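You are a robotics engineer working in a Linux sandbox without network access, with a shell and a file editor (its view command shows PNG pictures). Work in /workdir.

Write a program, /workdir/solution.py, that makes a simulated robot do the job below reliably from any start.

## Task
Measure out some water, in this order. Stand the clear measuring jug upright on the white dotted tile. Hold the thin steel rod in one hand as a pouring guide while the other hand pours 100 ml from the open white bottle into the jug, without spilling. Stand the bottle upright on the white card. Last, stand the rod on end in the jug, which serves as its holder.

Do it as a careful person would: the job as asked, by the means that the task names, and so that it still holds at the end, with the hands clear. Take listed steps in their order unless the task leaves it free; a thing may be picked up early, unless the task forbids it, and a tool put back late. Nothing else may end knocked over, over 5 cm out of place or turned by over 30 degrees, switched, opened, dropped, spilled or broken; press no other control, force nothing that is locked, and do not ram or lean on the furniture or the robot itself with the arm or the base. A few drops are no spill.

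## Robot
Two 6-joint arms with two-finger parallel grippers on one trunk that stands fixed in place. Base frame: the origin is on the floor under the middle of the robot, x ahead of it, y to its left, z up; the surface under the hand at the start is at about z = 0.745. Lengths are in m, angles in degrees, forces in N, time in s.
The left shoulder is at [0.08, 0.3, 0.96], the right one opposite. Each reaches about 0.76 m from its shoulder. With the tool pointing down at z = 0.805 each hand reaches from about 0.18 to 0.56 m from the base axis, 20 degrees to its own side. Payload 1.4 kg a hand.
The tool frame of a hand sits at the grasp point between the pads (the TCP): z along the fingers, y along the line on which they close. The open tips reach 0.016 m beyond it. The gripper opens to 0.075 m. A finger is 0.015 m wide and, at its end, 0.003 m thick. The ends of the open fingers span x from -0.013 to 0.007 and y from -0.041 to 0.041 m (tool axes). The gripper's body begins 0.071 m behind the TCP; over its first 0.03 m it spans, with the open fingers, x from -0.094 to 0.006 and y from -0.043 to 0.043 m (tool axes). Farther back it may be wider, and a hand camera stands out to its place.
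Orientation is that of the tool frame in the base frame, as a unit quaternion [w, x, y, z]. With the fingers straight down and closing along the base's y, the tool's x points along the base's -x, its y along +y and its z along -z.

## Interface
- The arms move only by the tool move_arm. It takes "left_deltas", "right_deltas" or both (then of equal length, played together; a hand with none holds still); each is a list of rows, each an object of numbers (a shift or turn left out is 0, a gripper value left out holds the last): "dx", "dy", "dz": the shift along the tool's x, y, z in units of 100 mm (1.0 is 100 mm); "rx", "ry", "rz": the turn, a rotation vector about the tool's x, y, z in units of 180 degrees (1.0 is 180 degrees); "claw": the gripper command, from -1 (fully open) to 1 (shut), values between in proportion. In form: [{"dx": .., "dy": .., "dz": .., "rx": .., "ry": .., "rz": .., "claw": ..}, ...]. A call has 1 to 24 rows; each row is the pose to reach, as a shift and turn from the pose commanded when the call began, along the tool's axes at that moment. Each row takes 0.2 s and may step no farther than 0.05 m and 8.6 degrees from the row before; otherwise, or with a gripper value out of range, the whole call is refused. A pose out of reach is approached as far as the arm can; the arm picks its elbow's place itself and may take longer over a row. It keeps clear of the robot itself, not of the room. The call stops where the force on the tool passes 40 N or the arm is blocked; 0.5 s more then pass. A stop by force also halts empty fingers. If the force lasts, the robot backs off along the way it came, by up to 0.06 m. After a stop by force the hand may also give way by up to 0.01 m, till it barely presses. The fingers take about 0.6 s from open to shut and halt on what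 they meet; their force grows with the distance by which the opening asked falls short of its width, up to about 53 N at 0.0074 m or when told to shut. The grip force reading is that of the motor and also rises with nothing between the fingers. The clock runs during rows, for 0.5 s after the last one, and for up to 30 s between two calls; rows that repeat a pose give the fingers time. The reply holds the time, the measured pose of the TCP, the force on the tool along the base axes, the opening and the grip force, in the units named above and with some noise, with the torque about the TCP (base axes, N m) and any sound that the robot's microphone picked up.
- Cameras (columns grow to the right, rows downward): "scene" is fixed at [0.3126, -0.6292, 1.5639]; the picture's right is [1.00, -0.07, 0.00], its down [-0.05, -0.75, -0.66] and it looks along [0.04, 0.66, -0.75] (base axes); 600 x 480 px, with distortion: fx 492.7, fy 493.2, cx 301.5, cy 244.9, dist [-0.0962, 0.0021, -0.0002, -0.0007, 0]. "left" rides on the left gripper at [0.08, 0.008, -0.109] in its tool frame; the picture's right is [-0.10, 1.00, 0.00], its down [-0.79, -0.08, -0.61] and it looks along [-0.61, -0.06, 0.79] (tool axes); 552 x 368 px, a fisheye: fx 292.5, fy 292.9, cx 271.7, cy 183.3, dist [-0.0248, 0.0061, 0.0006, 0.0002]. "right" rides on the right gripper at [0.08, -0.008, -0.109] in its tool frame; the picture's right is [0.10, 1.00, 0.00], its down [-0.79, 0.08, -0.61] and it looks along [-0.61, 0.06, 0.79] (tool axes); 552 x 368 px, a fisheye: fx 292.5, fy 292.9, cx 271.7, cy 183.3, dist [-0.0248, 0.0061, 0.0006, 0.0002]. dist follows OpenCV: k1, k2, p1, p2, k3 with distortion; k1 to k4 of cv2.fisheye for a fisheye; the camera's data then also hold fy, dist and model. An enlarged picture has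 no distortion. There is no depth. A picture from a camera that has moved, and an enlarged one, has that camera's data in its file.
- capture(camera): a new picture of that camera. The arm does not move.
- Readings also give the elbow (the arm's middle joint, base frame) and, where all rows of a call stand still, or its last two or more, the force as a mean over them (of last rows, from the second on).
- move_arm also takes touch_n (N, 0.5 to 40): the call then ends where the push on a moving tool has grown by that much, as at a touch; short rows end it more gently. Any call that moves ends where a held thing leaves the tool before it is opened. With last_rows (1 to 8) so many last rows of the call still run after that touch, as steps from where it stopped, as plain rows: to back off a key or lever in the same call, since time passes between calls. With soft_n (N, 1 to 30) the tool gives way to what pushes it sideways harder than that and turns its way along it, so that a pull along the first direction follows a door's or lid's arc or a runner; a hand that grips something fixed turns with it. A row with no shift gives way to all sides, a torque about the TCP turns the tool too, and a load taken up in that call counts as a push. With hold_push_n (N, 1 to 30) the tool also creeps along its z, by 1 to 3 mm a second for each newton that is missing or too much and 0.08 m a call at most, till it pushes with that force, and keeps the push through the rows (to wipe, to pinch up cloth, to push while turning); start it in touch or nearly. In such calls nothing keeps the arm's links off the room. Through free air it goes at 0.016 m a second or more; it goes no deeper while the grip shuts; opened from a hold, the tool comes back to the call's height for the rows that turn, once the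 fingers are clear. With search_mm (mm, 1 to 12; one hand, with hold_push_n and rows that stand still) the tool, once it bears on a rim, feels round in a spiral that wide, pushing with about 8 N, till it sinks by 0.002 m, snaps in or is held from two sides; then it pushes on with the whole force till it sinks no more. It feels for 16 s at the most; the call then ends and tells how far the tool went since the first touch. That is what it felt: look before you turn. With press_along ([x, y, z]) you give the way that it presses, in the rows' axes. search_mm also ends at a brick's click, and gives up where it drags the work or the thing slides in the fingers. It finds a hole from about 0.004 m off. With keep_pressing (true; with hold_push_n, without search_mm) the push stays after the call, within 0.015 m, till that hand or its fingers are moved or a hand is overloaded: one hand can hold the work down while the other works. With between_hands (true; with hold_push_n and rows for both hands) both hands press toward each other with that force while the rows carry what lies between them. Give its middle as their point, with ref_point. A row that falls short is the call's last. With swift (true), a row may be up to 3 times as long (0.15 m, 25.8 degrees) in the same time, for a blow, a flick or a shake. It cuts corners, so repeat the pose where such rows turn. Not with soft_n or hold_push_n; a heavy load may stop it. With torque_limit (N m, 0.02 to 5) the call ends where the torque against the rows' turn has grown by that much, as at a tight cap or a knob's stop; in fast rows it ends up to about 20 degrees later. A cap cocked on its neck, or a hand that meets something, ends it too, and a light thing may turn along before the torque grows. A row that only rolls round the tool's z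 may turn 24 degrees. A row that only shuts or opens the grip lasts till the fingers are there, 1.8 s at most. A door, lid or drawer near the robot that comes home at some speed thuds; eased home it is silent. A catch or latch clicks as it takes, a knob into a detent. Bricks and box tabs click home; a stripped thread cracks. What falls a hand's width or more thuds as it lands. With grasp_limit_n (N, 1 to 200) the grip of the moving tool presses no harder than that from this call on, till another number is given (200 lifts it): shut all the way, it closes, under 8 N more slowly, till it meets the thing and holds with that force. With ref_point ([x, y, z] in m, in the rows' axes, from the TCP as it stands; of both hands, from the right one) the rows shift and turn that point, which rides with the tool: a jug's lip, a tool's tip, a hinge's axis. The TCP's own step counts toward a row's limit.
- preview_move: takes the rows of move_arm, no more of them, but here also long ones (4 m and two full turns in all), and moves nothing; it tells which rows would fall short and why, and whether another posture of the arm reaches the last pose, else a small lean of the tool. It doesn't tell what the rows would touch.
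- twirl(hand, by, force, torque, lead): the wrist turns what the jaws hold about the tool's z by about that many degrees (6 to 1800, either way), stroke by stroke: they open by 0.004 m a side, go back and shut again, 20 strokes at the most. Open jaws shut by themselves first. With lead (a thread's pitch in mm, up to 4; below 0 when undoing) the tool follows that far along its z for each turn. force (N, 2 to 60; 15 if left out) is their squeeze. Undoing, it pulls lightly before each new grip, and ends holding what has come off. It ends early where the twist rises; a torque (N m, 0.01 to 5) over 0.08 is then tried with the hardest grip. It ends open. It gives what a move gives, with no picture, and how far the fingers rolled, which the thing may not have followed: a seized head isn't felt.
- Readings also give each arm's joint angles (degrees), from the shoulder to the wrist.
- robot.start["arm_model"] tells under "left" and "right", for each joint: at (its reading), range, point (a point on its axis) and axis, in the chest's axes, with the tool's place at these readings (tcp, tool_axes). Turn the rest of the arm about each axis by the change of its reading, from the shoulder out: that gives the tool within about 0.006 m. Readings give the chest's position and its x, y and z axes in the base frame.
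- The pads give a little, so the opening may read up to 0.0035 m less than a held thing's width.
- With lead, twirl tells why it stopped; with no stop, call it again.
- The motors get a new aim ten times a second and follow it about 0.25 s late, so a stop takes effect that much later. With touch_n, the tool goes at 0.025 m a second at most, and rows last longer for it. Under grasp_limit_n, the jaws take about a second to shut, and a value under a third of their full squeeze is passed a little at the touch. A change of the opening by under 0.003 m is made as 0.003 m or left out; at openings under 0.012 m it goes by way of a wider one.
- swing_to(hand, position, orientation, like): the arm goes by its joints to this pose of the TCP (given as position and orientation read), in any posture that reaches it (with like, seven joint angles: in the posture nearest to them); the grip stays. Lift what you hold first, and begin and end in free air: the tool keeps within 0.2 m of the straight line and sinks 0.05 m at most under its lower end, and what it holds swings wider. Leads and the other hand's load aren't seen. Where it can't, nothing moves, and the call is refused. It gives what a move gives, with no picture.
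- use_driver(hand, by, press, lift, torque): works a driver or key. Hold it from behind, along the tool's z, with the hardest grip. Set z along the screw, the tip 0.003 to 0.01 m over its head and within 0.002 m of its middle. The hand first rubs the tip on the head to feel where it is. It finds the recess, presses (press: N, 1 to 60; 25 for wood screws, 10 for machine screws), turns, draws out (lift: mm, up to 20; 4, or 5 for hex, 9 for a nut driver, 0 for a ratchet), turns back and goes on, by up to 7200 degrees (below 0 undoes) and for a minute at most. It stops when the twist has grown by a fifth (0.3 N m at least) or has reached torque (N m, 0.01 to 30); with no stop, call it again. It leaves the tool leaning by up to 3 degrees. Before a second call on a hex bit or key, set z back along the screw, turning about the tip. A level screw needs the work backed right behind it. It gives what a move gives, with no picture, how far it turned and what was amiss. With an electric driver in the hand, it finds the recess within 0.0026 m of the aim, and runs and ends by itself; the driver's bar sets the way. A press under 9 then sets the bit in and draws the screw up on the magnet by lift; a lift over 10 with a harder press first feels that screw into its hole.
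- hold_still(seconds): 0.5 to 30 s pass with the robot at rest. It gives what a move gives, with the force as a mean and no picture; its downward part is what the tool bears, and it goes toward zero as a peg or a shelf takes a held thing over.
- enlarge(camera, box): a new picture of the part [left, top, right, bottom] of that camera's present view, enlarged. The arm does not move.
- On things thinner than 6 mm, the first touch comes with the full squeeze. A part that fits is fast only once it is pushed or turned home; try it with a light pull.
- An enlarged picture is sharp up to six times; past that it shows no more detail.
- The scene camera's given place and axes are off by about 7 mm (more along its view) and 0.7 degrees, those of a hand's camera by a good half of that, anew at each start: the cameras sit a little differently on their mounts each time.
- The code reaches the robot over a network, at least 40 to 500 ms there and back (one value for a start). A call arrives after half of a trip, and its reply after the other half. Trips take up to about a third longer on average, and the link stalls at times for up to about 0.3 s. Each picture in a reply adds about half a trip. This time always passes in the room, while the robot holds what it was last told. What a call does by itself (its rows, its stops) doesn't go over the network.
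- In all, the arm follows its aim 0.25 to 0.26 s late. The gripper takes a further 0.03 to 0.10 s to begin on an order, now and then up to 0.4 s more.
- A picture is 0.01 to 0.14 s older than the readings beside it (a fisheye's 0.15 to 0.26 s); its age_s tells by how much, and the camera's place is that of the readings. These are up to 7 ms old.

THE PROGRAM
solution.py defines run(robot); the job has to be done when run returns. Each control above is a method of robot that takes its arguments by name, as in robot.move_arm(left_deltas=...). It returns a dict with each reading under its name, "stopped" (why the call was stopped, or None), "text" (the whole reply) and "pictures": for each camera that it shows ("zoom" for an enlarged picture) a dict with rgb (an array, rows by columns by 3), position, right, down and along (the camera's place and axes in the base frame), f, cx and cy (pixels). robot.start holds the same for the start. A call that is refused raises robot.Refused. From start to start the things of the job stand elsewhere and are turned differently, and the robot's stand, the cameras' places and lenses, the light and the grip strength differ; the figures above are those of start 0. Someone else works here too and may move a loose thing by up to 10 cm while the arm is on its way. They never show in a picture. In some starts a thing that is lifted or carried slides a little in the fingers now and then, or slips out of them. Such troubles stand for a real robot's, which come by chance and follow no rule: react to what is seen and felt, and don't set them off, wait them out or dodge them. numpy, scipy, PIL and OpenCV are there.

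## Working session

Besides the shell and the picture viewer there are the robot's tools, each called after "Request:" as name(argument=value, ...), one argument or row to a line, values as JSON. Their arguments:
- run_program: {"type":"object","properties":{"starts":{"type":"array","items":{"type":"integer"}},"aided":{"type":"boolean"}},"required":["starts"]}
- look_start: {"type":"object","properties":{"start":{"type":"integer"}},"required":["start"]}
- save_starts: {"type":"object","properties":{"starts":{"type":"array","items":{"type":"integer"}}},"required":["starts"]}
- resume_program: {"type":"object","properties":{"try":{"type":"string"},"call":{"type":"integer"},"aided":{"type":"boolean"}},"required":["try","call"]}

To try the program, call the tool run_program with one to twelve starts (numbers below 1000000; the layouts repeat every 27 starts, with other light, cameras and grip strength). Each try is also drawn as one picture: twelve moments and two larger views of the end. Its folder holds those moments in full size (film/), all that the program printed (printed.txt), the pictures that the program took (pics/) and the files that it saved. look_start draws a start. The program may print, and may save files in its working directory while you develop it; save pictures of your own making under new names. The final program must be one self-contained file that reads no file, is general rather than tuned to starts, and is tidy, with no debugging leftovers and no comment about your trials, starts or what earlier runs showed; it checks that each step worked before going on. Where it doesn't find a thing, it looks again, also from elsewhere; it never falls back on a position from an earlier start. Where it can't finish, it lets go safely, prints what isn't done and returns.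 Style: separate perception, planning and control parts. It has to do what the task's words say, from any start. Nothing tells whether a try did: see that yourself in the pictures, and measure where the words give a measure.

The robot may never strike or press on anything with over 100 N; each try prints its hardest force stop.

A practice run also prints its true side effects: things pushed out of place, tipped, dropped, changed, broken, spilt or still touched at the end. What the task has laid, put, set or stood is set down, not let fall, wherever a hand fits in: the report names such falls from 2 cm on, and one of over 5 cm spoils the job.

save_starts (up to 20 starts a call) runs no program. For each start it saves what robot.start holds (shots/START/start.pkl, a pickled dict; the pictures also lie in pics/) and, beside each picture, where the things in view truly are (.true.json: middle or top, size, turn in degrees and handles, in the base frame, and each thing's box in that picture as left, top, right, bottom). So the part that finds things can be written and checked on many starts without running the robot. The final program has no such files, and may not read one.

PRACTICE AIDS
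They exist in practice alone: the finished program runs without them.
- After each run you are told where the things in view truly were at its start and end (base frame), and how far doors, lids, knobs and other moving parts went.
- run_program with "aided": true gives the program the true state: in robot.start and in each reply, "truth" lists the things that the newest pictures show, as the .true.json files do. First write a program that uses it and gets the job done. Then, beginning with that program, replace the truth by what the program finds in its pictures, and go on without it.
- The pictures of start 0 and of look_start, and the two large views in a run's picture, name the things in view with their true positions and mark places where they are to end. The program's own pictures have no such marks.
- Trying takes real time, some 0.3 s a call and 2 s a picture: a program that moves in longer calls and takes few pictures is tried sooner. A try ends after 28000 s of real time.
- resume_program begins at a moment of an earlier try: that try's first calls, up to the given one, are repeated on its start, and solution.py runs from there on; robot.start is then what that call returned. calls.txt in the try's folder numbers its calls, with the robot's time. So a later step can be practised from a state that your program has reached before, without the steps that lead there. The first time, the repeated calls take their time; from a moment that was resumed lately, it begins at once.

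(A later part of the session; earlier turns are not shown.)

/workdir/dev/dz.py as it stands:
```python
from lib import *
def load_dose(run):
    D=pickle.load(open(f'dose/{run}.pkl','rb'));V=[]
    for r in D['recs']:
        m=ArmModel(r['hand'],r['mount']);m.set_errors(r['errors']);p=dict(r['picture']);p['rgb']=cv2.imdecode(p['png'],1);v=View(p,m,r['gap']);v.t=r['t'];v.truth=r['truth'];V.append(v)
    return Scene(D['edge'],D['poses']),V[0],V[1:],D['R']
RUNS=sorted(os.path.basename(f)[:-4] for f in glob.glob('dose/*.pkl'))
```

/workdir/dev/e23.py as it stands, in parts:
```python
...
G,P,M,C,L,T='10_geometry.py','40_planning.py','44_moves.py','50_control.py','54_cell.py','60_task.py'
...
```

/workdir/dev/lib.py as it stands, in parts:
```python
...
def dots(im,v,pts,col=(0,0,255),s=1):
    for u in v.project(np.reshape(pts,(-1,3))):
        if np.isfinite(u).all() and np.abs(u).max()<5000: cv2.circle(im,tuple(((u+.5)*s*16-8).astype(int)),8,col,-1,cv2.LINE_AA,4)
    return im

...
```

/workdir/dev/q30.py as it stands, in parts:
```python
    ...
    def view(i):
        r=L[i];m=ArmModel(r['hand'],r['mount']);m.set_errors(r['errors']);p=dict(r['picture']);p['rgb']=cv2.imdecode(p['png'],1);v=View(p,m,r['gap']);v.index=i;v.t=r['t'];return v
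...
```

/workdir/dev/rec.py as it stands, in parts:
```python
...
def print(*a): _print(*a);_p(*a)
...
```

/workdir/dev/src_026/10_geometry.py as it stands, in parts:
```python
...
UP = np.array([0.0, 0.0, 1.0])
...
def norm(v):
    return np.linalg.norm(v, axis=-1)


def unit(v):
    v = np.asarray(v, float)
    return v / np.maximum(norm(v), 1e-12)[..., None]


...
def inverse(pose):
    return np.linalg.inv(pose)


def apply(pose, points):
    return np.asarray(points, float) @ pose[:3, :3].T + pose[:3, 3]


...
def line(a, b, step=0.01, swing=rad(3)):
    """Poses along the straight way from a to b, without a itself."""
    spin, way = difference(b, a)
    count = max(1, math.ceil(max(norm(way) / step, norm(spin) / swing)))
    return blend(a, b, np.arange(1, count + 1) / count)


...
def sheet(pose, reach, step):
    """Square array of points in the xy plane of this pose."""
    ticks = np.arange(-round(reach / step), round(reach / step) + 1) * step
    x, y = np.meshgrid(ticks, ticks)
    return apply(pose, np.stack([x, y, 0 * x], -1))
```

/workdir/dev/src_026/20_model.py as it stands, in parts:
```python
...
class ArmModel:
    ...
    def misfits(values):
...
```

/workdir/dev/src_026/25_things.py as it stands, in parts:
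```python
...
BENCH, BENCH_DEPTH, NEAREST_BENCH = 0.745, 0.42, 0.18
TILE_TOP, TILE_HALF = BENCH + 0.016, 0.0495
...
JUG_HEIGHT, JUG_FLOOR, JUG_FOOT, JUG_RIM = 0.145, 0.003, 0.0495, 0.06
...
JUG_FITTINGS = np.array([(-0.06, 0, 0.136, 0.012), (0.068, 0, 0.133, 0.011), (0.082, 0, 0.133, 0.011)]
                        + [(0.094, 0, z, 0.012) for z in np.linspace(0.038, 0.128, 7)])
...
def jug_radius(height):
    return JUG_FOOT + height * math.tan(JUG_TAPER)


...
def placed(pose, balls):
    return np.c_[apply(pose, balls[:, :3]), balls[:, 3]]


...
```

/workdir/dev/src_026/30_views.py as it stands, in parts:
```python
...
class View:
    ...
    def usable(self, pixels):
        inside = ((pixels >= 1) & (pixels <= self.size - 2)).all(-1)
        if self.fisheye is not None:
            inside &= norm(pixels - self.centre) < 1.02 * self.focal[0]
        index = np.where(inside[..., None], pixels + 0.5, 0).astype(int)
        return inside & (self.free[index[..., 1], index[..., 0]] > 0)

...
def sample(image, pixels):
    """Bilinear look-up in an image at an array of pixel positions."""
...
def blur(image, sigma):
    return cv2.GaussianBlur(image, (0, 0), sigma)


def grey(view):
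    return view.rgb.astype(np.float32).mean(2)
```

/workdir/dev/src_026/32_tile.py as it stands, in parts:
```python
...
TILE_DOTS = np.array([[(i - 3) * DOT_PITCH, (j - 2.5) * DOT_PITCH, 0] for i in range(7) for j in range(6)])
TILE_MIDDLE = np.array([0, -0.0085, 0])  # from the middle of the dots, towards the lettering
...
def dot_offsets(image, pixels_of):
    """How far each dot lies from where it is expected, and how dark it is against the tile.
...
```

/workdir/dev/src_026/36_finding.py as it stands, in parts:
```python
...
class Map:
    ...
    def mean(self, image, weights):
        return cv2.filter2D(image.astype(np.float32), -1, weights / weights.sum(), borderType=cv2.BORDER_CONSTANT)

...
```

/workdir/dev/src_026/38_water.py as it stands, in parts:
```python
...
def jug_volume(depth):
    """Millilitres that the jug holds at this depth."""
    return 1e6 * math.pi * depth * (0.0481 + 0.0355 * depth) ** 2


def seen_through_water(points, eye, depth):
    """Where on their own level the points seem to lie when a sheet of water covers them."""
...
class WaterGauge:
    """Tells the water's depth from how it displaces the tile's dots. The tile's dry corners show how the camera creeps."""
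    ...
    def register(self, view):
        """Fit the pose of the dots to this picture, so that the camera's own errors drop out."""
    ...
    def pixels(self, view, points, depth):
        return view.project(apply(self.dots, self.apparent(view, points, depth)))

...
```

View /workdir/dev/a.png

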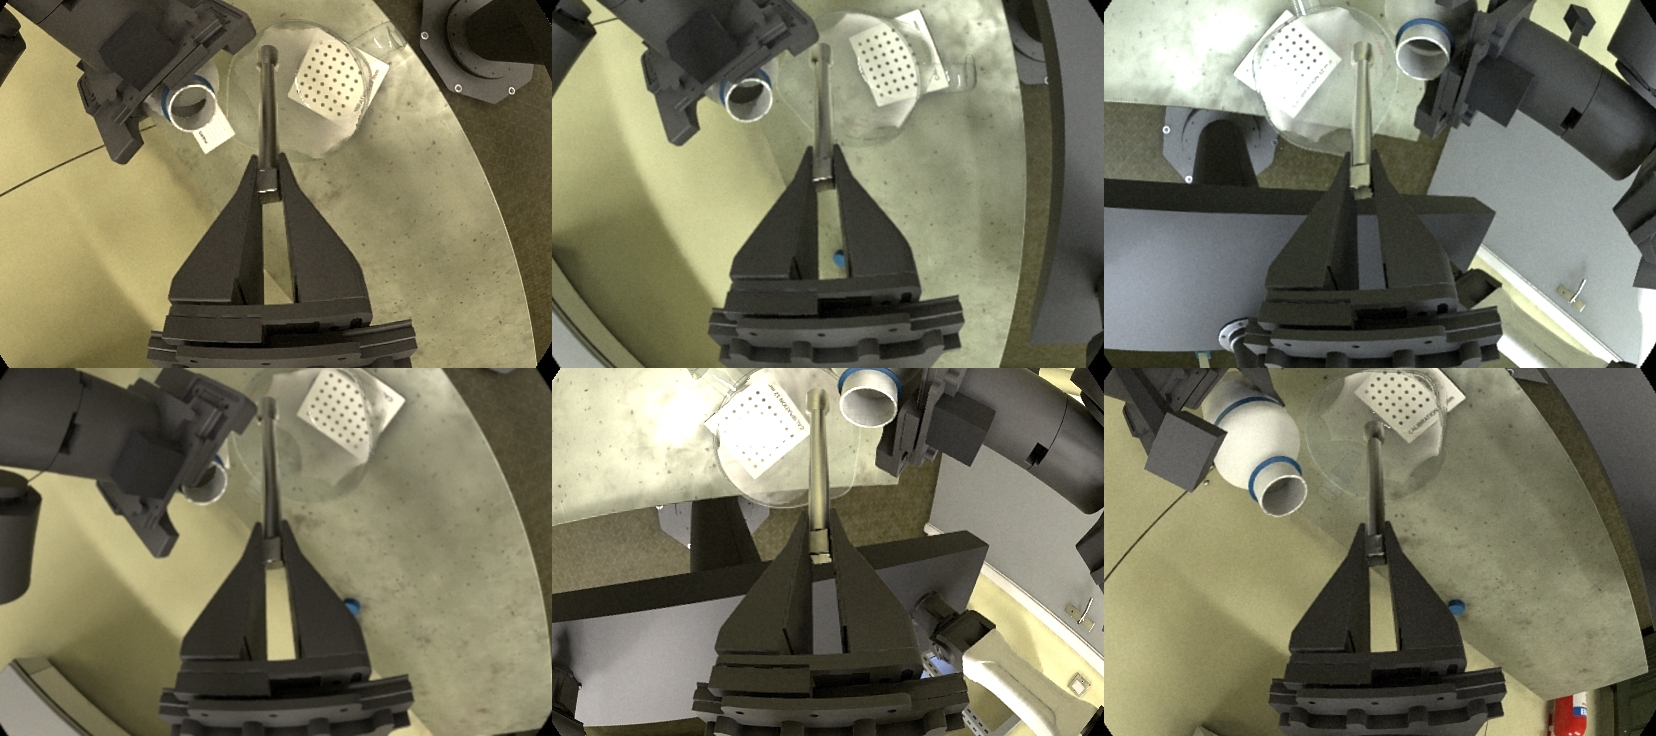

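```bash
cd /workdir/dev; grep -h "023_start\|'020\|TRUE" q26.py q32.py q35.py q41.py q43.py | cut -c1-400; sed -n 60,70p ../src/32_tile.py; cat ../src/10_geometry.py; grep -n "def read_level" -A22 ../src/60_task.py; grep -n "def zoom" -A10 ../src/50_control.py
```

```text
run='020_start44';V=load(run);L=pickle.load(open(f'/workdir/runs/{run}/views.pkl','rb'))
runs=['014_start0','014_start1','014_start15','014_start21','014_start4','014_start8','019_start30','019_start32','019_start38','020_start29','020_start34','020_start36','020_start39','020_start41','020_start45','020_start48']
sc,V,idx,ls=dosing('020_start29');h=WaterGauge(V[0],sc.dots(),sc['jug'],0.0)
for run in ('020_start36','020_start48','023_start44'):
    W=[mk(i) for n in N[-2:] for i in range(n-5,n-1)] if run=='020_start36' else [mk(i) for i in range(m-7,m+1)]
for run in ('020_start48','023_start44'):
    dark = 1 - light / np.maximum(light[:, rim] @ np.linalg.pinv(plane[rim]).T @ plane.T, 1)
    depth = np.percentile(dark, 93, axis=1, keepdims=True)
    weight = np.clip(dark / np.maximum(depth, 1e-3), 0.25, 0.75) - 0.25 + 1e-9
    offsets = weight @ window / weight.sum(1, keepdims=True)
    inside = norm(window - offsets[:, None]) < DOT_RADIUS
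    is_round = np.abs(2 * weight - inside).sum(1) < 0.5 * inside.sum(1)
    return offsets, np.where(is_round, depth[:, 0], 0)


def pose_from_dots(view, dots, pixels):
    flat = view.normalised(pixels)
# ======================================================================================
# Geometry
# ======================================================================================

UP = np.array([0.0, 0.0, 1.0])
X, Y, Z = 0, 1, 2


def norm(v):
    return np.linalg.norm(v, axis=-1)


def unit(v):
    v = np.asarray(v, float)
    return v / np.maximum(norm(v), 1e-12)[..., None]


def wrap(angle):
    return (angle + math.pi) % (2 * math.pi) - math.pi


def heading(angle):
    """Level unit vector(s) at this angle from the x axis."""
    return np.stack([np.cos(angle), np.sin(angle), np.zeros_like(angle, float)], -1)


def shift(v):
    v = np.asarray(v, float)
    out = np.broadcast_to(np.eye(4), v.shape[:-1] + (4, 4)).copy()
    out[..., :3, 3] = v
    return out


def turn(axis, angle):
    """Rotation(s) about a coordinate axis."""
    out = np.broadcast_to(np.eye(4), np.shape(angle) + (4, 4)).copy()
    j, k = (axis + 1) % 3, (axis + 2) % 3
    out[..., j, j] = out[..., k, k] = np.cos(angle)
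    out[..., k, j] = np.sin(angle)
    out[..., j, k] = -np.sin(angle)
    return out


def twist(rotation_vector, translation=(0.0, 0.0, 0.0)):
    out = shift(translation)
    out[..., :3, :3] = Rotation.from_rotvec(np.array(rotation_vector, float)).as_matrix()
    return out


def rotation_vector(pose):
    return Rotation.from_matrix(pose[..., :3, :3]).as_rotvec()


def yaw_of(pose):
    return math.atan2(pose[1, 0], pose[0, 0])


def tilt_of(pose):
    """Angle of the pose's z axis from the vertical."""
    return np.arccos(np.clip(pose[..., 2, 2], -1, 1))


def raised(pose, height):
    return shift(height * UP) @ pose


def backed(pose, distance, height=0.0):
    return raised(pose @ shift(-distance * UP), height)


def inverse(pose):
    return np.linalg.inv(pose)


def apply(pose, points):
    return np.asarray(points, float) @ pose[:3, :3].T + pose[:3, 3]


def difference(a, b):
    """Turn and shift that take pose b to pose a, along the base axes."""
    return rotation_vector(a @ inverse(b)), a[..., :3, 3] - b[..., :3, 3]


def blend(a, b, share):
    (spin, way), share = difference(b, a), np.asarray(share)[..., None]
    out = twist(spin * share, 0 * way * share) @ a
    out[..., :3, 3] = a[..., :3, 3] + way * share
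    return out


def line(a, b, step=0.01, swing=rad(3)):
    """Poses along the straight way from a to b, without a itself."""
    spin, way = difference(b, a)
    count = max(1, math.ceil(max(norm(way) / step, norm(spin) / swing)))
    return blend(a, b, np.arange(1, count + 1) / count)


def polyline(poses, step=0.01, swing=rad(3)):
    return np.concatenate([line(a, b, step, swing) for a, b in zip(poses, poses[1:])])


def grid(*axes):
    """All combinations of the given values, one flat array for each axis."""
    return [a.ravel() for a in np.meshgrid(*axes, indexing="ij")]


def ring(centre, radius, count=24):
    return np.asarray(centre, float) + radius * heading(np.arange(count) * 2 * math.pi / count)


def sheet(pose, reach, step):
    """Square array of points in the xy plane of this pose."""
    ticks = np.arange(-round(reach / step), round(reach / step) + 1) * step
    x, y = np.meshgrid(ticks, ticks)
    return apply(pose, np.stack([x, y, 0 * x], -1))


215:    def read_level(self, gauge, picture):
216-        """Wait till the water in the jug is calm, and note its depth. Returns whether it could be seen."""
217-        readings = []
218-        for count in range(11):
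219-            self.link.wait(2)
220-            reading = gauge.measure(picture())
221-            if reading is not None:
222-                readings.append(reading)
223-                depth = gauge.level(readings, count < 8)
224-                if depth is not None:
225-                    self.depth = depth
226-                    return True
227-        return False
228-
229-    def dose(self, pour):
230-        """Tip the bottle further by portions, which get smaller as the jug fills."""
231-        left, right = self.left, self.right
232-        self.tip(pour, READY_TILT)
233-        right.settle()
234-        self.check_hold(right)
235-        wide = left.look()
236-
237-        def picture():
171:    def zoom(self, wide, points):
172-        picture = self.link.call("enlarge", camera=self.name, box=wide.box_round(points))["pictures"]["zoom"]
173-        return View(picture, self.model, self.gap)
174-
175-
```

```bash
cd /workdir
cd dev; cat > water_new.py <<'E'
PATCH_STEP, PATCH_REACH = 0.0004, 0.004
CREEP_SIZES = np.repeat([0.003, 0.0005], 3)  # how far the camera may turn and shift unnoticed by the arm's readings
THROUGH=False
SNR=0.6
FLOOR=1.5e-5

def robust_solution(rows, seen, doubts, sizes):
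    """Solve linear equations that are so far in doubt, some of them quite wrong. Returns the values and the misfits."""
    rest = 0.0
    for _ in range(8):
        weight = 1 / np.hypot(doubts, 0.7 * rest * (np.arange(len(rows))<len(rows)-6))
        values = np.linalg.lstsq(rows * weight[:, None], seen * weight, rcond=None)[0]
        rest = seen - rows @ values
    A=rows*weight[:,None];robust_solution.sd=np.sqrt(np.linalg.inv(A.T@A)[0,0])
    return values, rest


def creep_modes(points, eye):
    """How points seem to move on their own level as the camera turns about each axis and shifts along each."""
    rays = (points - eye)[..., None, :]
    moves = np.concatenate(np.broadcast_arrays(np.cross(np.eye(3), rays), np.eye(3)), -2)
    return np.swapaxes(moves - rays * moves[..., 2:] / rays[..., 2:], -1, -2)


class NewGauge(WaterGauge):
    def __init__(self, view, dots, jug, depth):
        self.dots, self.bias, self.creep = dots, np.zeros_like(TILE_DOTS), np.zeros(6)
        self.depth = self.first_depth = depth
        eye, axis = apply(inverse(dots), [view.eye, jug[:3, 3]])

        def from_axis(points,h):
            return norm((points + (eye - points) * (h-points[...,2:]) / (eye-points)[...,2:] - axis)[..., :2])

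        def in_view(points):
            return view.usable(self.pixels(view, points, 0.0))

        self.usable = (np.maximum(from_axis(TILE_DOTS,0),from_axis(TILE_DOTS,.02)) < 0.0425) & in_view(TILE_DOTS)
        self.register(view)
        for _ in range(3):
            offsets, contrast = self.dot_offsets(view, depth)
            self.bias = self.bias + offsets
        self.usable &= (contrast > 0.1) & (norm(offsets) < 0.0001) & (norm(self.bias) < 0.001)
        places = sheet(np.eye(4), 0.16, 2 * PATCH_REACH).reshape(-1, 3)
        places[np.abs(places - TILE_MIDDLE).max(1) > TILE_HALF + 1.5*PATCH_REACH, 2] = BENCH - TILE_TOP
        margin=0.008
        if THROUGH:
            dry=(np.minimum(from_axis(places,0),from_axis(places,.02))>JUG_FOOT+margin)&(abs(from_axis(places,JUG_HEIGHT)-JUG_RIM)>margin)
        else:
            dry=np.all([from_axis(places,h)>jug_radius(h)+margin for h in np.linspace(0,JUG_HEIGHT,8)],0)
        B=placed(inverse(dots)@jug,JUG_FITTINGS)
        dry&=(norm(np.cross(B[:,:3]-eye,unit(places-eye)[:,None]))>B[:,3]+.005).all(1)
        patches = places[dry][:, None, None] + sheet(np.eye(4), PATCH_REACH, PATCH_STEP)
        self.patches = patches[in_view(patches).all((1, 2))]
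        self.first = self.patch_pictures(view)

    def apparent(self, view, points, depth):
        eye = apply(inverse(self.dots), view.eye)
        return seen_through_water(points + creep_modes(points, eye) @ self.creep, eye, depth)

    def patch_pictures(self, view):
        return sample(blur(grey(view), 1.0), self.pixels(view, self.patches, 0.0))

    def patch_offsets(self, view):
        now, first = self.patch_pictures(view), self.first
        n=len(now)
        flat=sheet(np.eye(4), PATCH_REACH, PATCH_STEP).reshape(-1,3)+UP
        level=np.eye(len(flat))-flat@np.linalg.pinv(flat)
        sl=lambda a:level@np.stack(np.gradient(a,PATCH_STEP,axis=(2,1)),-1).reshape(n,-1,2)
        a,b=now.reshape(n,-1)@level,first.reshape(n,-1)@level
        ga,gb=sl(now),sl(first)
        gain=(norm(a)/(norm(b)+1e-6))
        b=b*gain[:,None];gb=gb*gain[:,None,None]
        g=(ga+gb)/2
        power,ways=np.linalg.eigh(np.swapaxes(g,1,2)@g)
        ga,gb,g=ga@ways,gb@ways,g@ways
        common=(ga*gb).sum(1)
        ok=common>SNR*power
        common=np.maximum(common,1e-9)
        shifts=np.where(ok,((b-a)[...,None]*g).sum(1)/common,0)
        rest=b-a-(g@shifts[...,None])[...,0]
        doubts=np.hypot(3.0*np.hypot(rest.std(1),.1)[:,None]*np.sqrt(power)/common,FLOOR)
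        mid=self.patches.mean((1,2))
        rows=np.swapaxes(ways,1,2)@creep_modes(mid,apply(inverse(self.dots),view.eye))[:,:2]
        self.dbg=(mid,ways,ok,shifts,doubts)
        return rows[ok],shifts[ok],doubts[ok]

    def measure(self, view):
        depth = self.depth
        eye=apply(inverse(self.dots),view.eye)
        for _ in range(6):
            offsets, contrast = self.dot_offsets(view, depth)
            good = self.usable & (contrast > 0.1)
            if good.sum() < 8:
                return None
            per_depth = (self.apparent(view, TILE_DOTS, depth + 0.001) - self.apparent(view, TILE_DOTS, depth)) / 0.001
            dot_rows = np.dstack([per_depth, creep_modes(TILE_DOTS,eye)])[good, :2].reshape(-1, 7)
            rows,shifts, doubts = self.patch_offsets(view)
            values, rest = robust_solution(np.vstack([dot_rows, np.c_[0*shifts,rows], np.eye(7)[1:]]),
                                           np.r_[offsets[good, :2].ravel(), shifts, -self.creep],
                                           np.r_[np.full(len(dot_rows), 2e-5), doubts, CREEP_SIZES],0)
            depth, self.creep = float(np.clip(depth + values[0], -0.003, 0.05)), self.creep + values[1:]
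        self.depth = depth;self.n=len(shifts);self.z=np.median(abs(rest[len(dot_rows):-6]/doubts)) if len(shifts) else 0
        return depth, np.median(norm(rest[:len(dot_rows)].reshape(-1, 2)))
E
cat > q54.py <<'E'
from dz import *
import lib,time
G=dict(vars(lib));exec(open('water_new.py').read(),G)
TRUE={'026_start134':82,'026_start123':98,'026_start131':100,'026_start132':99,'026_start156':100,'026_start151':101,'026_start140':103}
for run in [r for r in RUNS if r.startswith(sys.argv[1])]:
    sc,wide,V,R=load_dose(run);out=[]
    dry=[k for k in range(len(R)) if jug_volume(R[k,0])<8][-1]
    for th in (False,True):
        G['THROUGH']=th;t=time.time()
        g=G['NewGauge'](V[0],sc.dots(),sc['jug'],0.0);Q={}
        for k in sorted(set(range(0,len(R),4))|{dry-1,dry,len(R)-3,len(R)-2,len(R)-1}):
            r=g.measure(V[k+1]);Q[k]=jug_volume(r[0]) if r else np.nan
        L=[Q[len(R)-j] for j in (1,2,3)]
        out.append(f"| dry {Q[dry-1]:5.1f} end {np.median(L):5.1f} sd {np.std(L):.1f} f {G['robust_solution'].sd*7500:.1f} n {g.n}/{len(g.patches)} z {g.z:.1f}")
    print(run,TRUE.get(run,''),f'old {jug_volume(R[dry-1,0]):.1f} {jug_volume(np.median(R[-3:,0])):.1f}',*out,(g.creep*1e3).round(1),f'{time.time()-t:.0f}s',flush=True)
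E
python q54.py 026
```

```text
026_start123 98 old 0.1 98.1 | dry  -0.5 end 101.4 sd 0.8 f 2.3 n 33/82 z 0.8 | dry   1.6 end  99.9 sd 0.2 f 1.1 n 41/128 z 0.7 [ 0.4  0.9  0.7 -0.   0.3  0. ] 5s
026_start131 100 old -1.4 101.7 | dry  -1.3 end 105.4 sd 1.0 f 2.8 n 64/91 z 0.6 | dry  -1.3 end 106.4 sd 0.9 f 2.5 n 73/143 z 0.6 [ 0.9  0.6 -0.4  0.4 -0.4  0. ] 6s
026_start132 99 old -1.1 99.5 | dry   2.0 end  99.2 sd 0.3 f 2.1 n 33/81 z 0.8 | dry   0.4 end  98.5 sd 1.2 f 1.1 n 75/176 z 1.0 [ 0.4 -0.6 -0.2 -0.4 -0.2 -0.2] 6s
026_start134 82 old 6.7 93.3 | dry   2.0 end  84.6 sd 0.7 f 3.4 n 40/47 z 0.6 | dry   2.6 end  83.8 sd 0.7 f 1.8 n 47/97 z 0.6 [ 0.1  0.4  0.9 -0.4 -0.  -0.3] 8s
026_start140 103 old -3.4 98.6 | dry  -1.3 end 100.0 sd 1.1 f 6.4 n 36/35 z 0.9 | dry  -6.3 end  97.6 sd 3.0 f 3.9 n 47/126 z 0.8 [ 0.7  0.4 -1.1 -0.2 -0.2 -0.3] 6s
026_start150  old -2.0 100.2 | dry  -0.2 end 102.3 sd 0.4 f 1.9 n 97/90 z 0.7 | dry  -3.3 end  97.3 sd 0.3 f 1.2 n 112/150 z 0.8 [ 1.1 -0.9 -0.8  0.  -0.4 -0.1] 7s
026_start151 101 old -1.6 99.0 | dry  -0.1 end 100.7 sd 0.8 f 2.0 n 20/72 z 0.6 | dry   3.1 end 101.2 sd 0.6 f 1.8 n 25/210 z 0.7 [ 0.3 -0.8 -0.9 -0.1 -0.  -0.2] 10s
026_start156 100 old -1.5 100.7 | dry  -0.9 end 100.2 sd 0.6 f 1.8 n 53/104 z 0.5 | dry  -0.3 end 101.0 sd 0.1 f 1.2 n 80/178 z 0.7 [ 0.2 -0.  -2.  -0.3  0.9  0.3] 9s
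```

```bash
cd /workdir/dev; cat > q55.py <<'E'
from dz import *
for run in sys.argv[1:]:
    sc,wide,V,R=load_dose(run)
    g=WaterGauge(V[0],sc.dots(),sc['jug'],0.0)
    P=(TILE_DOTS[g.usable]+[.006,.006,0]);ax=apply(inverse(g.dots),sc['jug'][:3,3]);P=P[norm((P-ax)[:,:2])<.03]
    P=P[:,None]+sheet(np.eye(4),.002,.0004).reshape(-1,3)
    Q=g.border[:,2]
    def col(v,P): return np.log(sample(v.rgb.astype(np.float32),g.pixels(v,P,0.)).mean(1)+1)
    c0,d0=col(V[0],P),col(V[0],Q);out=[]
    last=-99
    for k,v in enumerate(V[1:]):
        ml=jug_volume(R[k,0])
        if abs(ml-last)<2.5: continue
        last=ml
        c=np.median(col(v,P)-c0,0);d=np.median(col(v,Q)-d0,0);out.append(f'{ml:.0f}:{(c[2]-c[0]-d[2]+d[0])*1e3:.0f}')
    print(run,*out)
E
python q55.py 026_start123 026_start131 026_start132 026_start134 026_start140 026_start150 026_start151 026_start156 025_start133 014_start1 014_start15
```

```text
026_start123 -0:-0 15:48 31:46 47:49 68:39 76:39 81:40 86:38 92:39 95:40 98:44
026_start131 2:4 -2:-26 15:33 34:37 51:35 72:37 83:38 92:30 99:38 102:34
026_start132 -1:0 15:40 32:46 55:48 73:50 81:49 89:48 95:49 99:50
026_start134 3:-4 -2:-10 6:-18 1:-10 6:-15 3:-16 9:-27 14:-26 7:-24 18:31 14:30 53:29 46:26 49:32 77:34 80:41 68:35 71:36 84:38 81:35 66:30 73:30 78:31 68:30 73:32 83:32 81:34 86:32 89:34 97:28 90:25 87:30 83:30 107:31 103:33 96:28 108:28 91:31 94:30 107:32 95:33 103:28 96:25 103:28 109:30 97:30 92:30 103:35 93:27
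026_start140 0:3 -2:-10 19:21 34:18 55:12 79:16 87:14 93:17 99:11
026_start150 1:-0 -2:-10 1:-10 -2:-12 23:25 15:20 23:17 44:26 68:16 77:13 86:20 94:21 101:31
026_start151 -2:2 23:61 45:55 61:60 69:58 78:68 86:64 92:64 96:66 99:60
026_start156 0:-1 -2:-1 17:35 21:36 15:30 33:29 55:36 76:39 79:38 75:39 85:45 92:49 100:55 92:48 96:36 100:42 97:59 100:47
025_start133 0:-0 31:48 23:65 42:58 60:58 80:61 88:67 94:65 97:57 99:32
014_start1 3:8 12:2 17:12 25:11 33:17 37:26 49:19 57:16 60:19 63:9 66:23 60:22 82:20 88:19 93:22 95:17 99:25 103:23 95:28 105:23 108:23 111:15 103:29 114:11 117:15 109:17 118:11 123:14 126:12 119:12 122:24
014_start15 5:-1 22:20 25:15 28:60 53:42 68:62 71:66 65:65 63:55 84:60 88:53 82:41 98:49 101:54 105:55 97:46 107:46 111:62 103:49 122:65 114:59 118:40 121:44
```

```bash
cd /workdir/dev; sed -i 's/blur(grey(view), 1.0)/blur(grey(view), BLUR)/; s/^SNR=0.6/SNR=0.6;BLUR=1.0;KD=3.0/; s/np.hypot(3.0\*np.hypot/np.hypot(KD*np.hypot/' water_new.py; cat > q56.py <<'E'
from dz import *
import lib,time
G=dict(vars(lib));exec(open('water_new.py').read(),G)
D=[]
for run in RUNS:
    if run.startswith('014'): continue
    sc,wide,V,R=load_dose(run);ml=jug_volume(R[:,0])
    wet=next(k for k in range(len(R)) if np.nanmedian(ml[k:k+3])>13 and ml[k]>11)
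    dry=wet-(3 if run!='026_start134' else 6)
    ks=sorted({dry//3,2*dry//3,dry-1,dry})
    D.append((run,sc,V[0],[V[k+1] for k in ks],ml[ks]))
print('old',np.sqrt(np.nanmean([d[4][-2:]**2 for d in D])).round(2),np.nanmax(np.abs([d[4][-2:] for d in D])).round(1))
base={k:G[k] for k in ('THROUGH','SNR','BLUR','KD','FLOOR','PATCH_STEP','PATCH_REACH','CREEP_SIZES')}
for cfg in eval(sys.argv[1]):
    G.update(base);G.update(cfg);E=[];F=[];t=time.time()
    for run,sc,v0,vs,ml in D:
        g=G['NewGauge'](v0,sc.dots(),sc['jug'],0.0);e=[g.measure(v) for v in vs];E.append([jug_volume(x[0]) if x else np.nan for x in e[-2:]]);F.append(G['robust_solution'].sd*7500)
    E=np.array(E);print(cfg,'rms',np.sqrt(np.nanmean(E**2)).round(2),'mean',np.nanmean(E).round(2),'max',np.nanmax(abs(E)).round(1),'formal',np.sqrt(np.mean(np.square(F))).round(1),f'{time.time()-t:.0f}s',flush=True)
E
(python q56.py "[{},dict(THROUGH=True),dict(BLUR=1.6),dict(BLUR=1.6,THROUGH=True),dict(SNR=.3),dict(SNR=.85)]" > o1.txt &  python q56.py "[dict(CREEP_SIZES=np.repeat([.003,.0002],3)),dict(CREEP_SIZES=np.repeat([.003,.001],3)),dict(FLOOR=5e-6),dict(FLOOR=3e-5),dict(PATCH_STEP=.0005,PATCH_REACH=.006)]" > o2.txt; wait); cat o1.txt o2.txt
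```

```text
Still running in the background as job /tmp/bash_jobs.1000/22dc7035f4a0 (pid 9398).
```

```bash
cd /workdir/dev; cat o1.txt o2.txt; cat /tmp/bash_jobs.1000/22dc7035f4a0/stderr | tail -5; head -5 lib.py
```

```text
old 3.7 10.9
{} rms 8.18 mean 2.55 max 35.3 formal 3.6 125s
{'THROUGH': True} rms 5.59 mean 1.82 max 18.4 formal 2.8 153s
{'BLUR': 1.6} rms 8.02 mean 2.65 max 35.8 formal 3.1 129s
{'BLUR': 1.6, 'THROUGH': True} rms 5.49 mean 1.88 max 18.3 formal 2.2 150s
{'SNR': 0.3} rms 7.87 mean 2.68 max 35.4 formal 3.5 97s
{'SNR': 0.85} rms 8.42 mean 2.69 max 36.6 formal 3.7 69s
old 3.7 10.9
{'CREEP_SIZES': array([0.003 , 0.003 , 0.003 , 0.0002, 0.0002, 0.0002])} rms 9.53 mean 2.5 max 68.2 formal 2.6 125s
{'CREEP_SIZES': array([0.003, 0.003, 0.003, 0.001, 0.001, 0.001])} rms 9.61 mean 2.16 max 35.8 formal 3.5 125s
{'FLOOR': 5e-06} rms 7.17 mean 2.07 max 26.3 formal 3.5 129s
{'FLOOR': 3e-05} rms 8.34 mean 2.59 max 38.2 formal 3.9 120s
{'PATCH_STEP': 0.0005, 'PATCH_REACH': 0.006} rms 10.84 mean 4.04 max 69.0 formal 4.4 110s
import glob,pickle,sys,os
for _f in sorted(glob.glob('/workdir/src/[0-6]*.py')): exec(compile(open(_f).read(),_f,'exec'))
from common import tile as montage
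np.set_printoptions(precision=4,suppress=True,linewidth=170)
def load(run,final=True):
```

```bash
cd /workdir/dev; export OMP_NUM_THREADS=1 OPENBLAS_NUM_THREADS=1; cat >> q56.py <<'E'
    if len(sys.argv)>2:
        for d,e,f in zip(D,E,F): print(d[0],'old',d[4].round(1),'new',e.round(1),f'formal {f:.1f}')
E
python q56.py "[{}]" v
```

```text
old 3.7 10.9
{} rms 8.18 mean 2.55 max 35.3 formal 3.6 67s
019_start30 old [-2.7 -2.6 -3.1 -3.7] new [-1.2 -0.2] formal 3.7
019_start32 old [-2.5 -2.8 -1.3  0.4] new [-1.2  6.6] formal 3.1
019_start38 old [ 0.   0.2 -0.8  0.9] new [0.9 2.1] formal 1.3
020_start29 old [-0.9 -0.8 -0.7 -0.7] new [-2.7 -3.1] formal 1.4
020_start34 old [ 0.7 -0.1 -0.9 -1.5] new [2.3 4. ] formal 3.1
020_start36 old [-0.1  0.1  0.8  0.4] new [1.3 0.9] formal 1.2
020_start39 old [ 0.1 -0.1  8.1 10.3] new [ 7.6 35.3] formal 4.6
020_start41 old [ 0.7  2.6  1.2 -0.3] new [-18.2 -10.6] formal 13.7
020_start45 old [-0.1  0.6  0.9  3.1] new [5.1 4.5] formal 5.3
020_start48 old [-0.9 -1.3 -1.3 -1.4] new [-2.6 -2.5] formal 1.0
023_start44 old [-1.3 -0.5  4.2  2.1] new [4.2 2. ] formal 3.1
023_start59 old [-1.8  0.1 10.9 10.4] new [18.9 22.6] formal 2.7
023_start64 old [-0.4 -0.7 -1.1 -1. ] new [-2.4 -2.2] formal 1.0
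023_start67 old [-1.6 -2.6  2.4  2.8] new [-3.3 -9.4] formal 5.9
023_start70 old [0.5 0.2 1.2 1.7] new [24.3 26.5] formal 3.6
023_start73 old [1.2 2.  2.8 2.5] new [3.3 3.6] formal 0.9
023_start74 old [ 0.2  0.  -0.3  0.2] new [-1.6  0.2] formal 2.3
023_start76 old [ 1.5 -0.9  0.8 -0.5] new [1.7 1.2] formal 2.0
025_start108 old [-0.9 -0.7  9.6 10.5] new [4.9 3.9] formal 1.6
025_start109 old [-1.8 -0.2  6.4  7.5] new [ 6.5 10.2] formal 1.8
025_start111 old [-1.3 -1.9 -2.9 -4.3] new [5.2 5.2] formal 4.4
025_start112 old [1.2 0.6 0.7 0.1] new [0.4 0.8] formal 1.5
025_start114 old [1.2 1.1 1.4 1.4] new [1.5 1.9] formal 1.2
025_start116 old [ 0.3 -0.6 -0.5 -1. ] new [1.6 0.2] formal 1.2
025_start119 old [ 0.1  0.  -0.6 10.3] new [ 8.1 16.6] formal 3.2
025_start123 old [2.6 0.5 1.6 1.5] new [ 0.2 -0.6] formal 1.9
025_start131 old [2.3 2.3 2.9 2.4] new [4.6 3.7] formal 1.2
025_start132 old [-1.4 -1.7 -0.7 -0.3] new [0.8 0.5] formal 2.1
025_start133 old [ 0.9  0.4  0.2 -1. ] new [-1.2 -2.9] formal 1.1
026_start123 old [-1.6 -0.4 -0.1 -0.1] new [0.6 0.7] formal 2.1
026_start131 old [-1.7 -1.2  0.3 -0.4] new [-0.8 -0.4] formal 2.9
026_start132 old [ 0.1 -0.3 -1.3 -0.7] new [0.9 1.9] formal 1.9
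026_start134 old [6.4 1.  3.  0.9] new [3.1 2.9] formal 3.4
026_start140 old [-2.7 -3.  -4.3 -2.2] new [-1.8 -3.5] formal 6.5
026_start150 old [-1.  -1.5 -2.6 -2.7] new [2.3 0.3] formal 2.0
026_start151 old [-2.6 -2.7 -0.5  0.3] new [-1.1 -6.6] formal 2.4
026_start156 old [-0.6 -0.2 -1.9 -1.2] new [0.2 0.1] formal 1.3
```

```bash
cd /workdir/dev; export OMP_NUM_THREADS=1 OPENBLAS_NUM_THREADS=1; cat > q57.py <<'E'
from dz import *
import lib,time
G=dict(vars(lib));exec(open('water_new.py').read(),G)
rows=[]
for run in sys.argv[1:]:
    sc,wide,V,R=load_dose(run);ml=jug_volume(R[:,0])
    wet=next(k for k in range(len(R)) if np.nanmedian(ml[k:k+3])>13 and ml[k]>11);dry=wet-3
    g=G['NewGauge'](V[0],sc.dots(),sc['jug'],0.0)
    print(run,[round(jug_volume(g.measure(v)[0]),1) for v in V[1:dry+2]],(g.creep*1e3).round(1))
    v=V[dry+1];g.patch_offsets(v);mid,ways,ok,sh,db=g.dbg
    k=110/np.median(v.rgb);a,b=[np.clip(x.rgb[:,:,::-1]*k,0,255).astype(np.uint8).copy() for x in (V[0],v)]
    c=b.copy()
    for m,w,o,s,d in zip(mid,ways,ok,sh,db):
        for j in range(2):
            if o[j]:
                e=np.r_[w[:,j],0];p,q=g.pixels(v,np.array([m,m+e*s[j]*50]),0.)
                cv2.circle(c,tuple(p.astype(int)),int(np.clip(1.5e-4/d[j],1,10)),(0,0,255));cv2.line(c,tuple(p.astype(int)),tuple(q.astype(int)),(255,0,0),1)
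    rows.append(np.hstack([a,b,c]))
cv2.imwrite('a.png',np.vstack(rows))
E
python q57.py 023_start70 020_start39 020_start41
```

```text
023_start70 [3.0, 4.4, 8.3, 12.2, 13.2, 14.9, 17.3, 19.1, 17.9, 22.8, 21.3, 11.6, 11.6, 9.5, 11.9, 5.0, 6.2, 7.2, 20.6, 28.7, 24.3, 26.5] [-3.5 -2.7 -3.7 -1.3  0.9  0.1]
020_start39 [-0.1, 1.2, 0.5, 2.7, 5.5, 2.4, 2.9, 4.9, 3.4, -7.4, 7.7, 35.4] [ 1.4  2.1 -0.9 -0.4  0.3  1. ]
020_start41 [-4.9, -21.7, -15.2, -15.1, -17.3, -18.3, -10.6] [ 0.2  0.3  0.4  0.1 -0.1  0.3]
```

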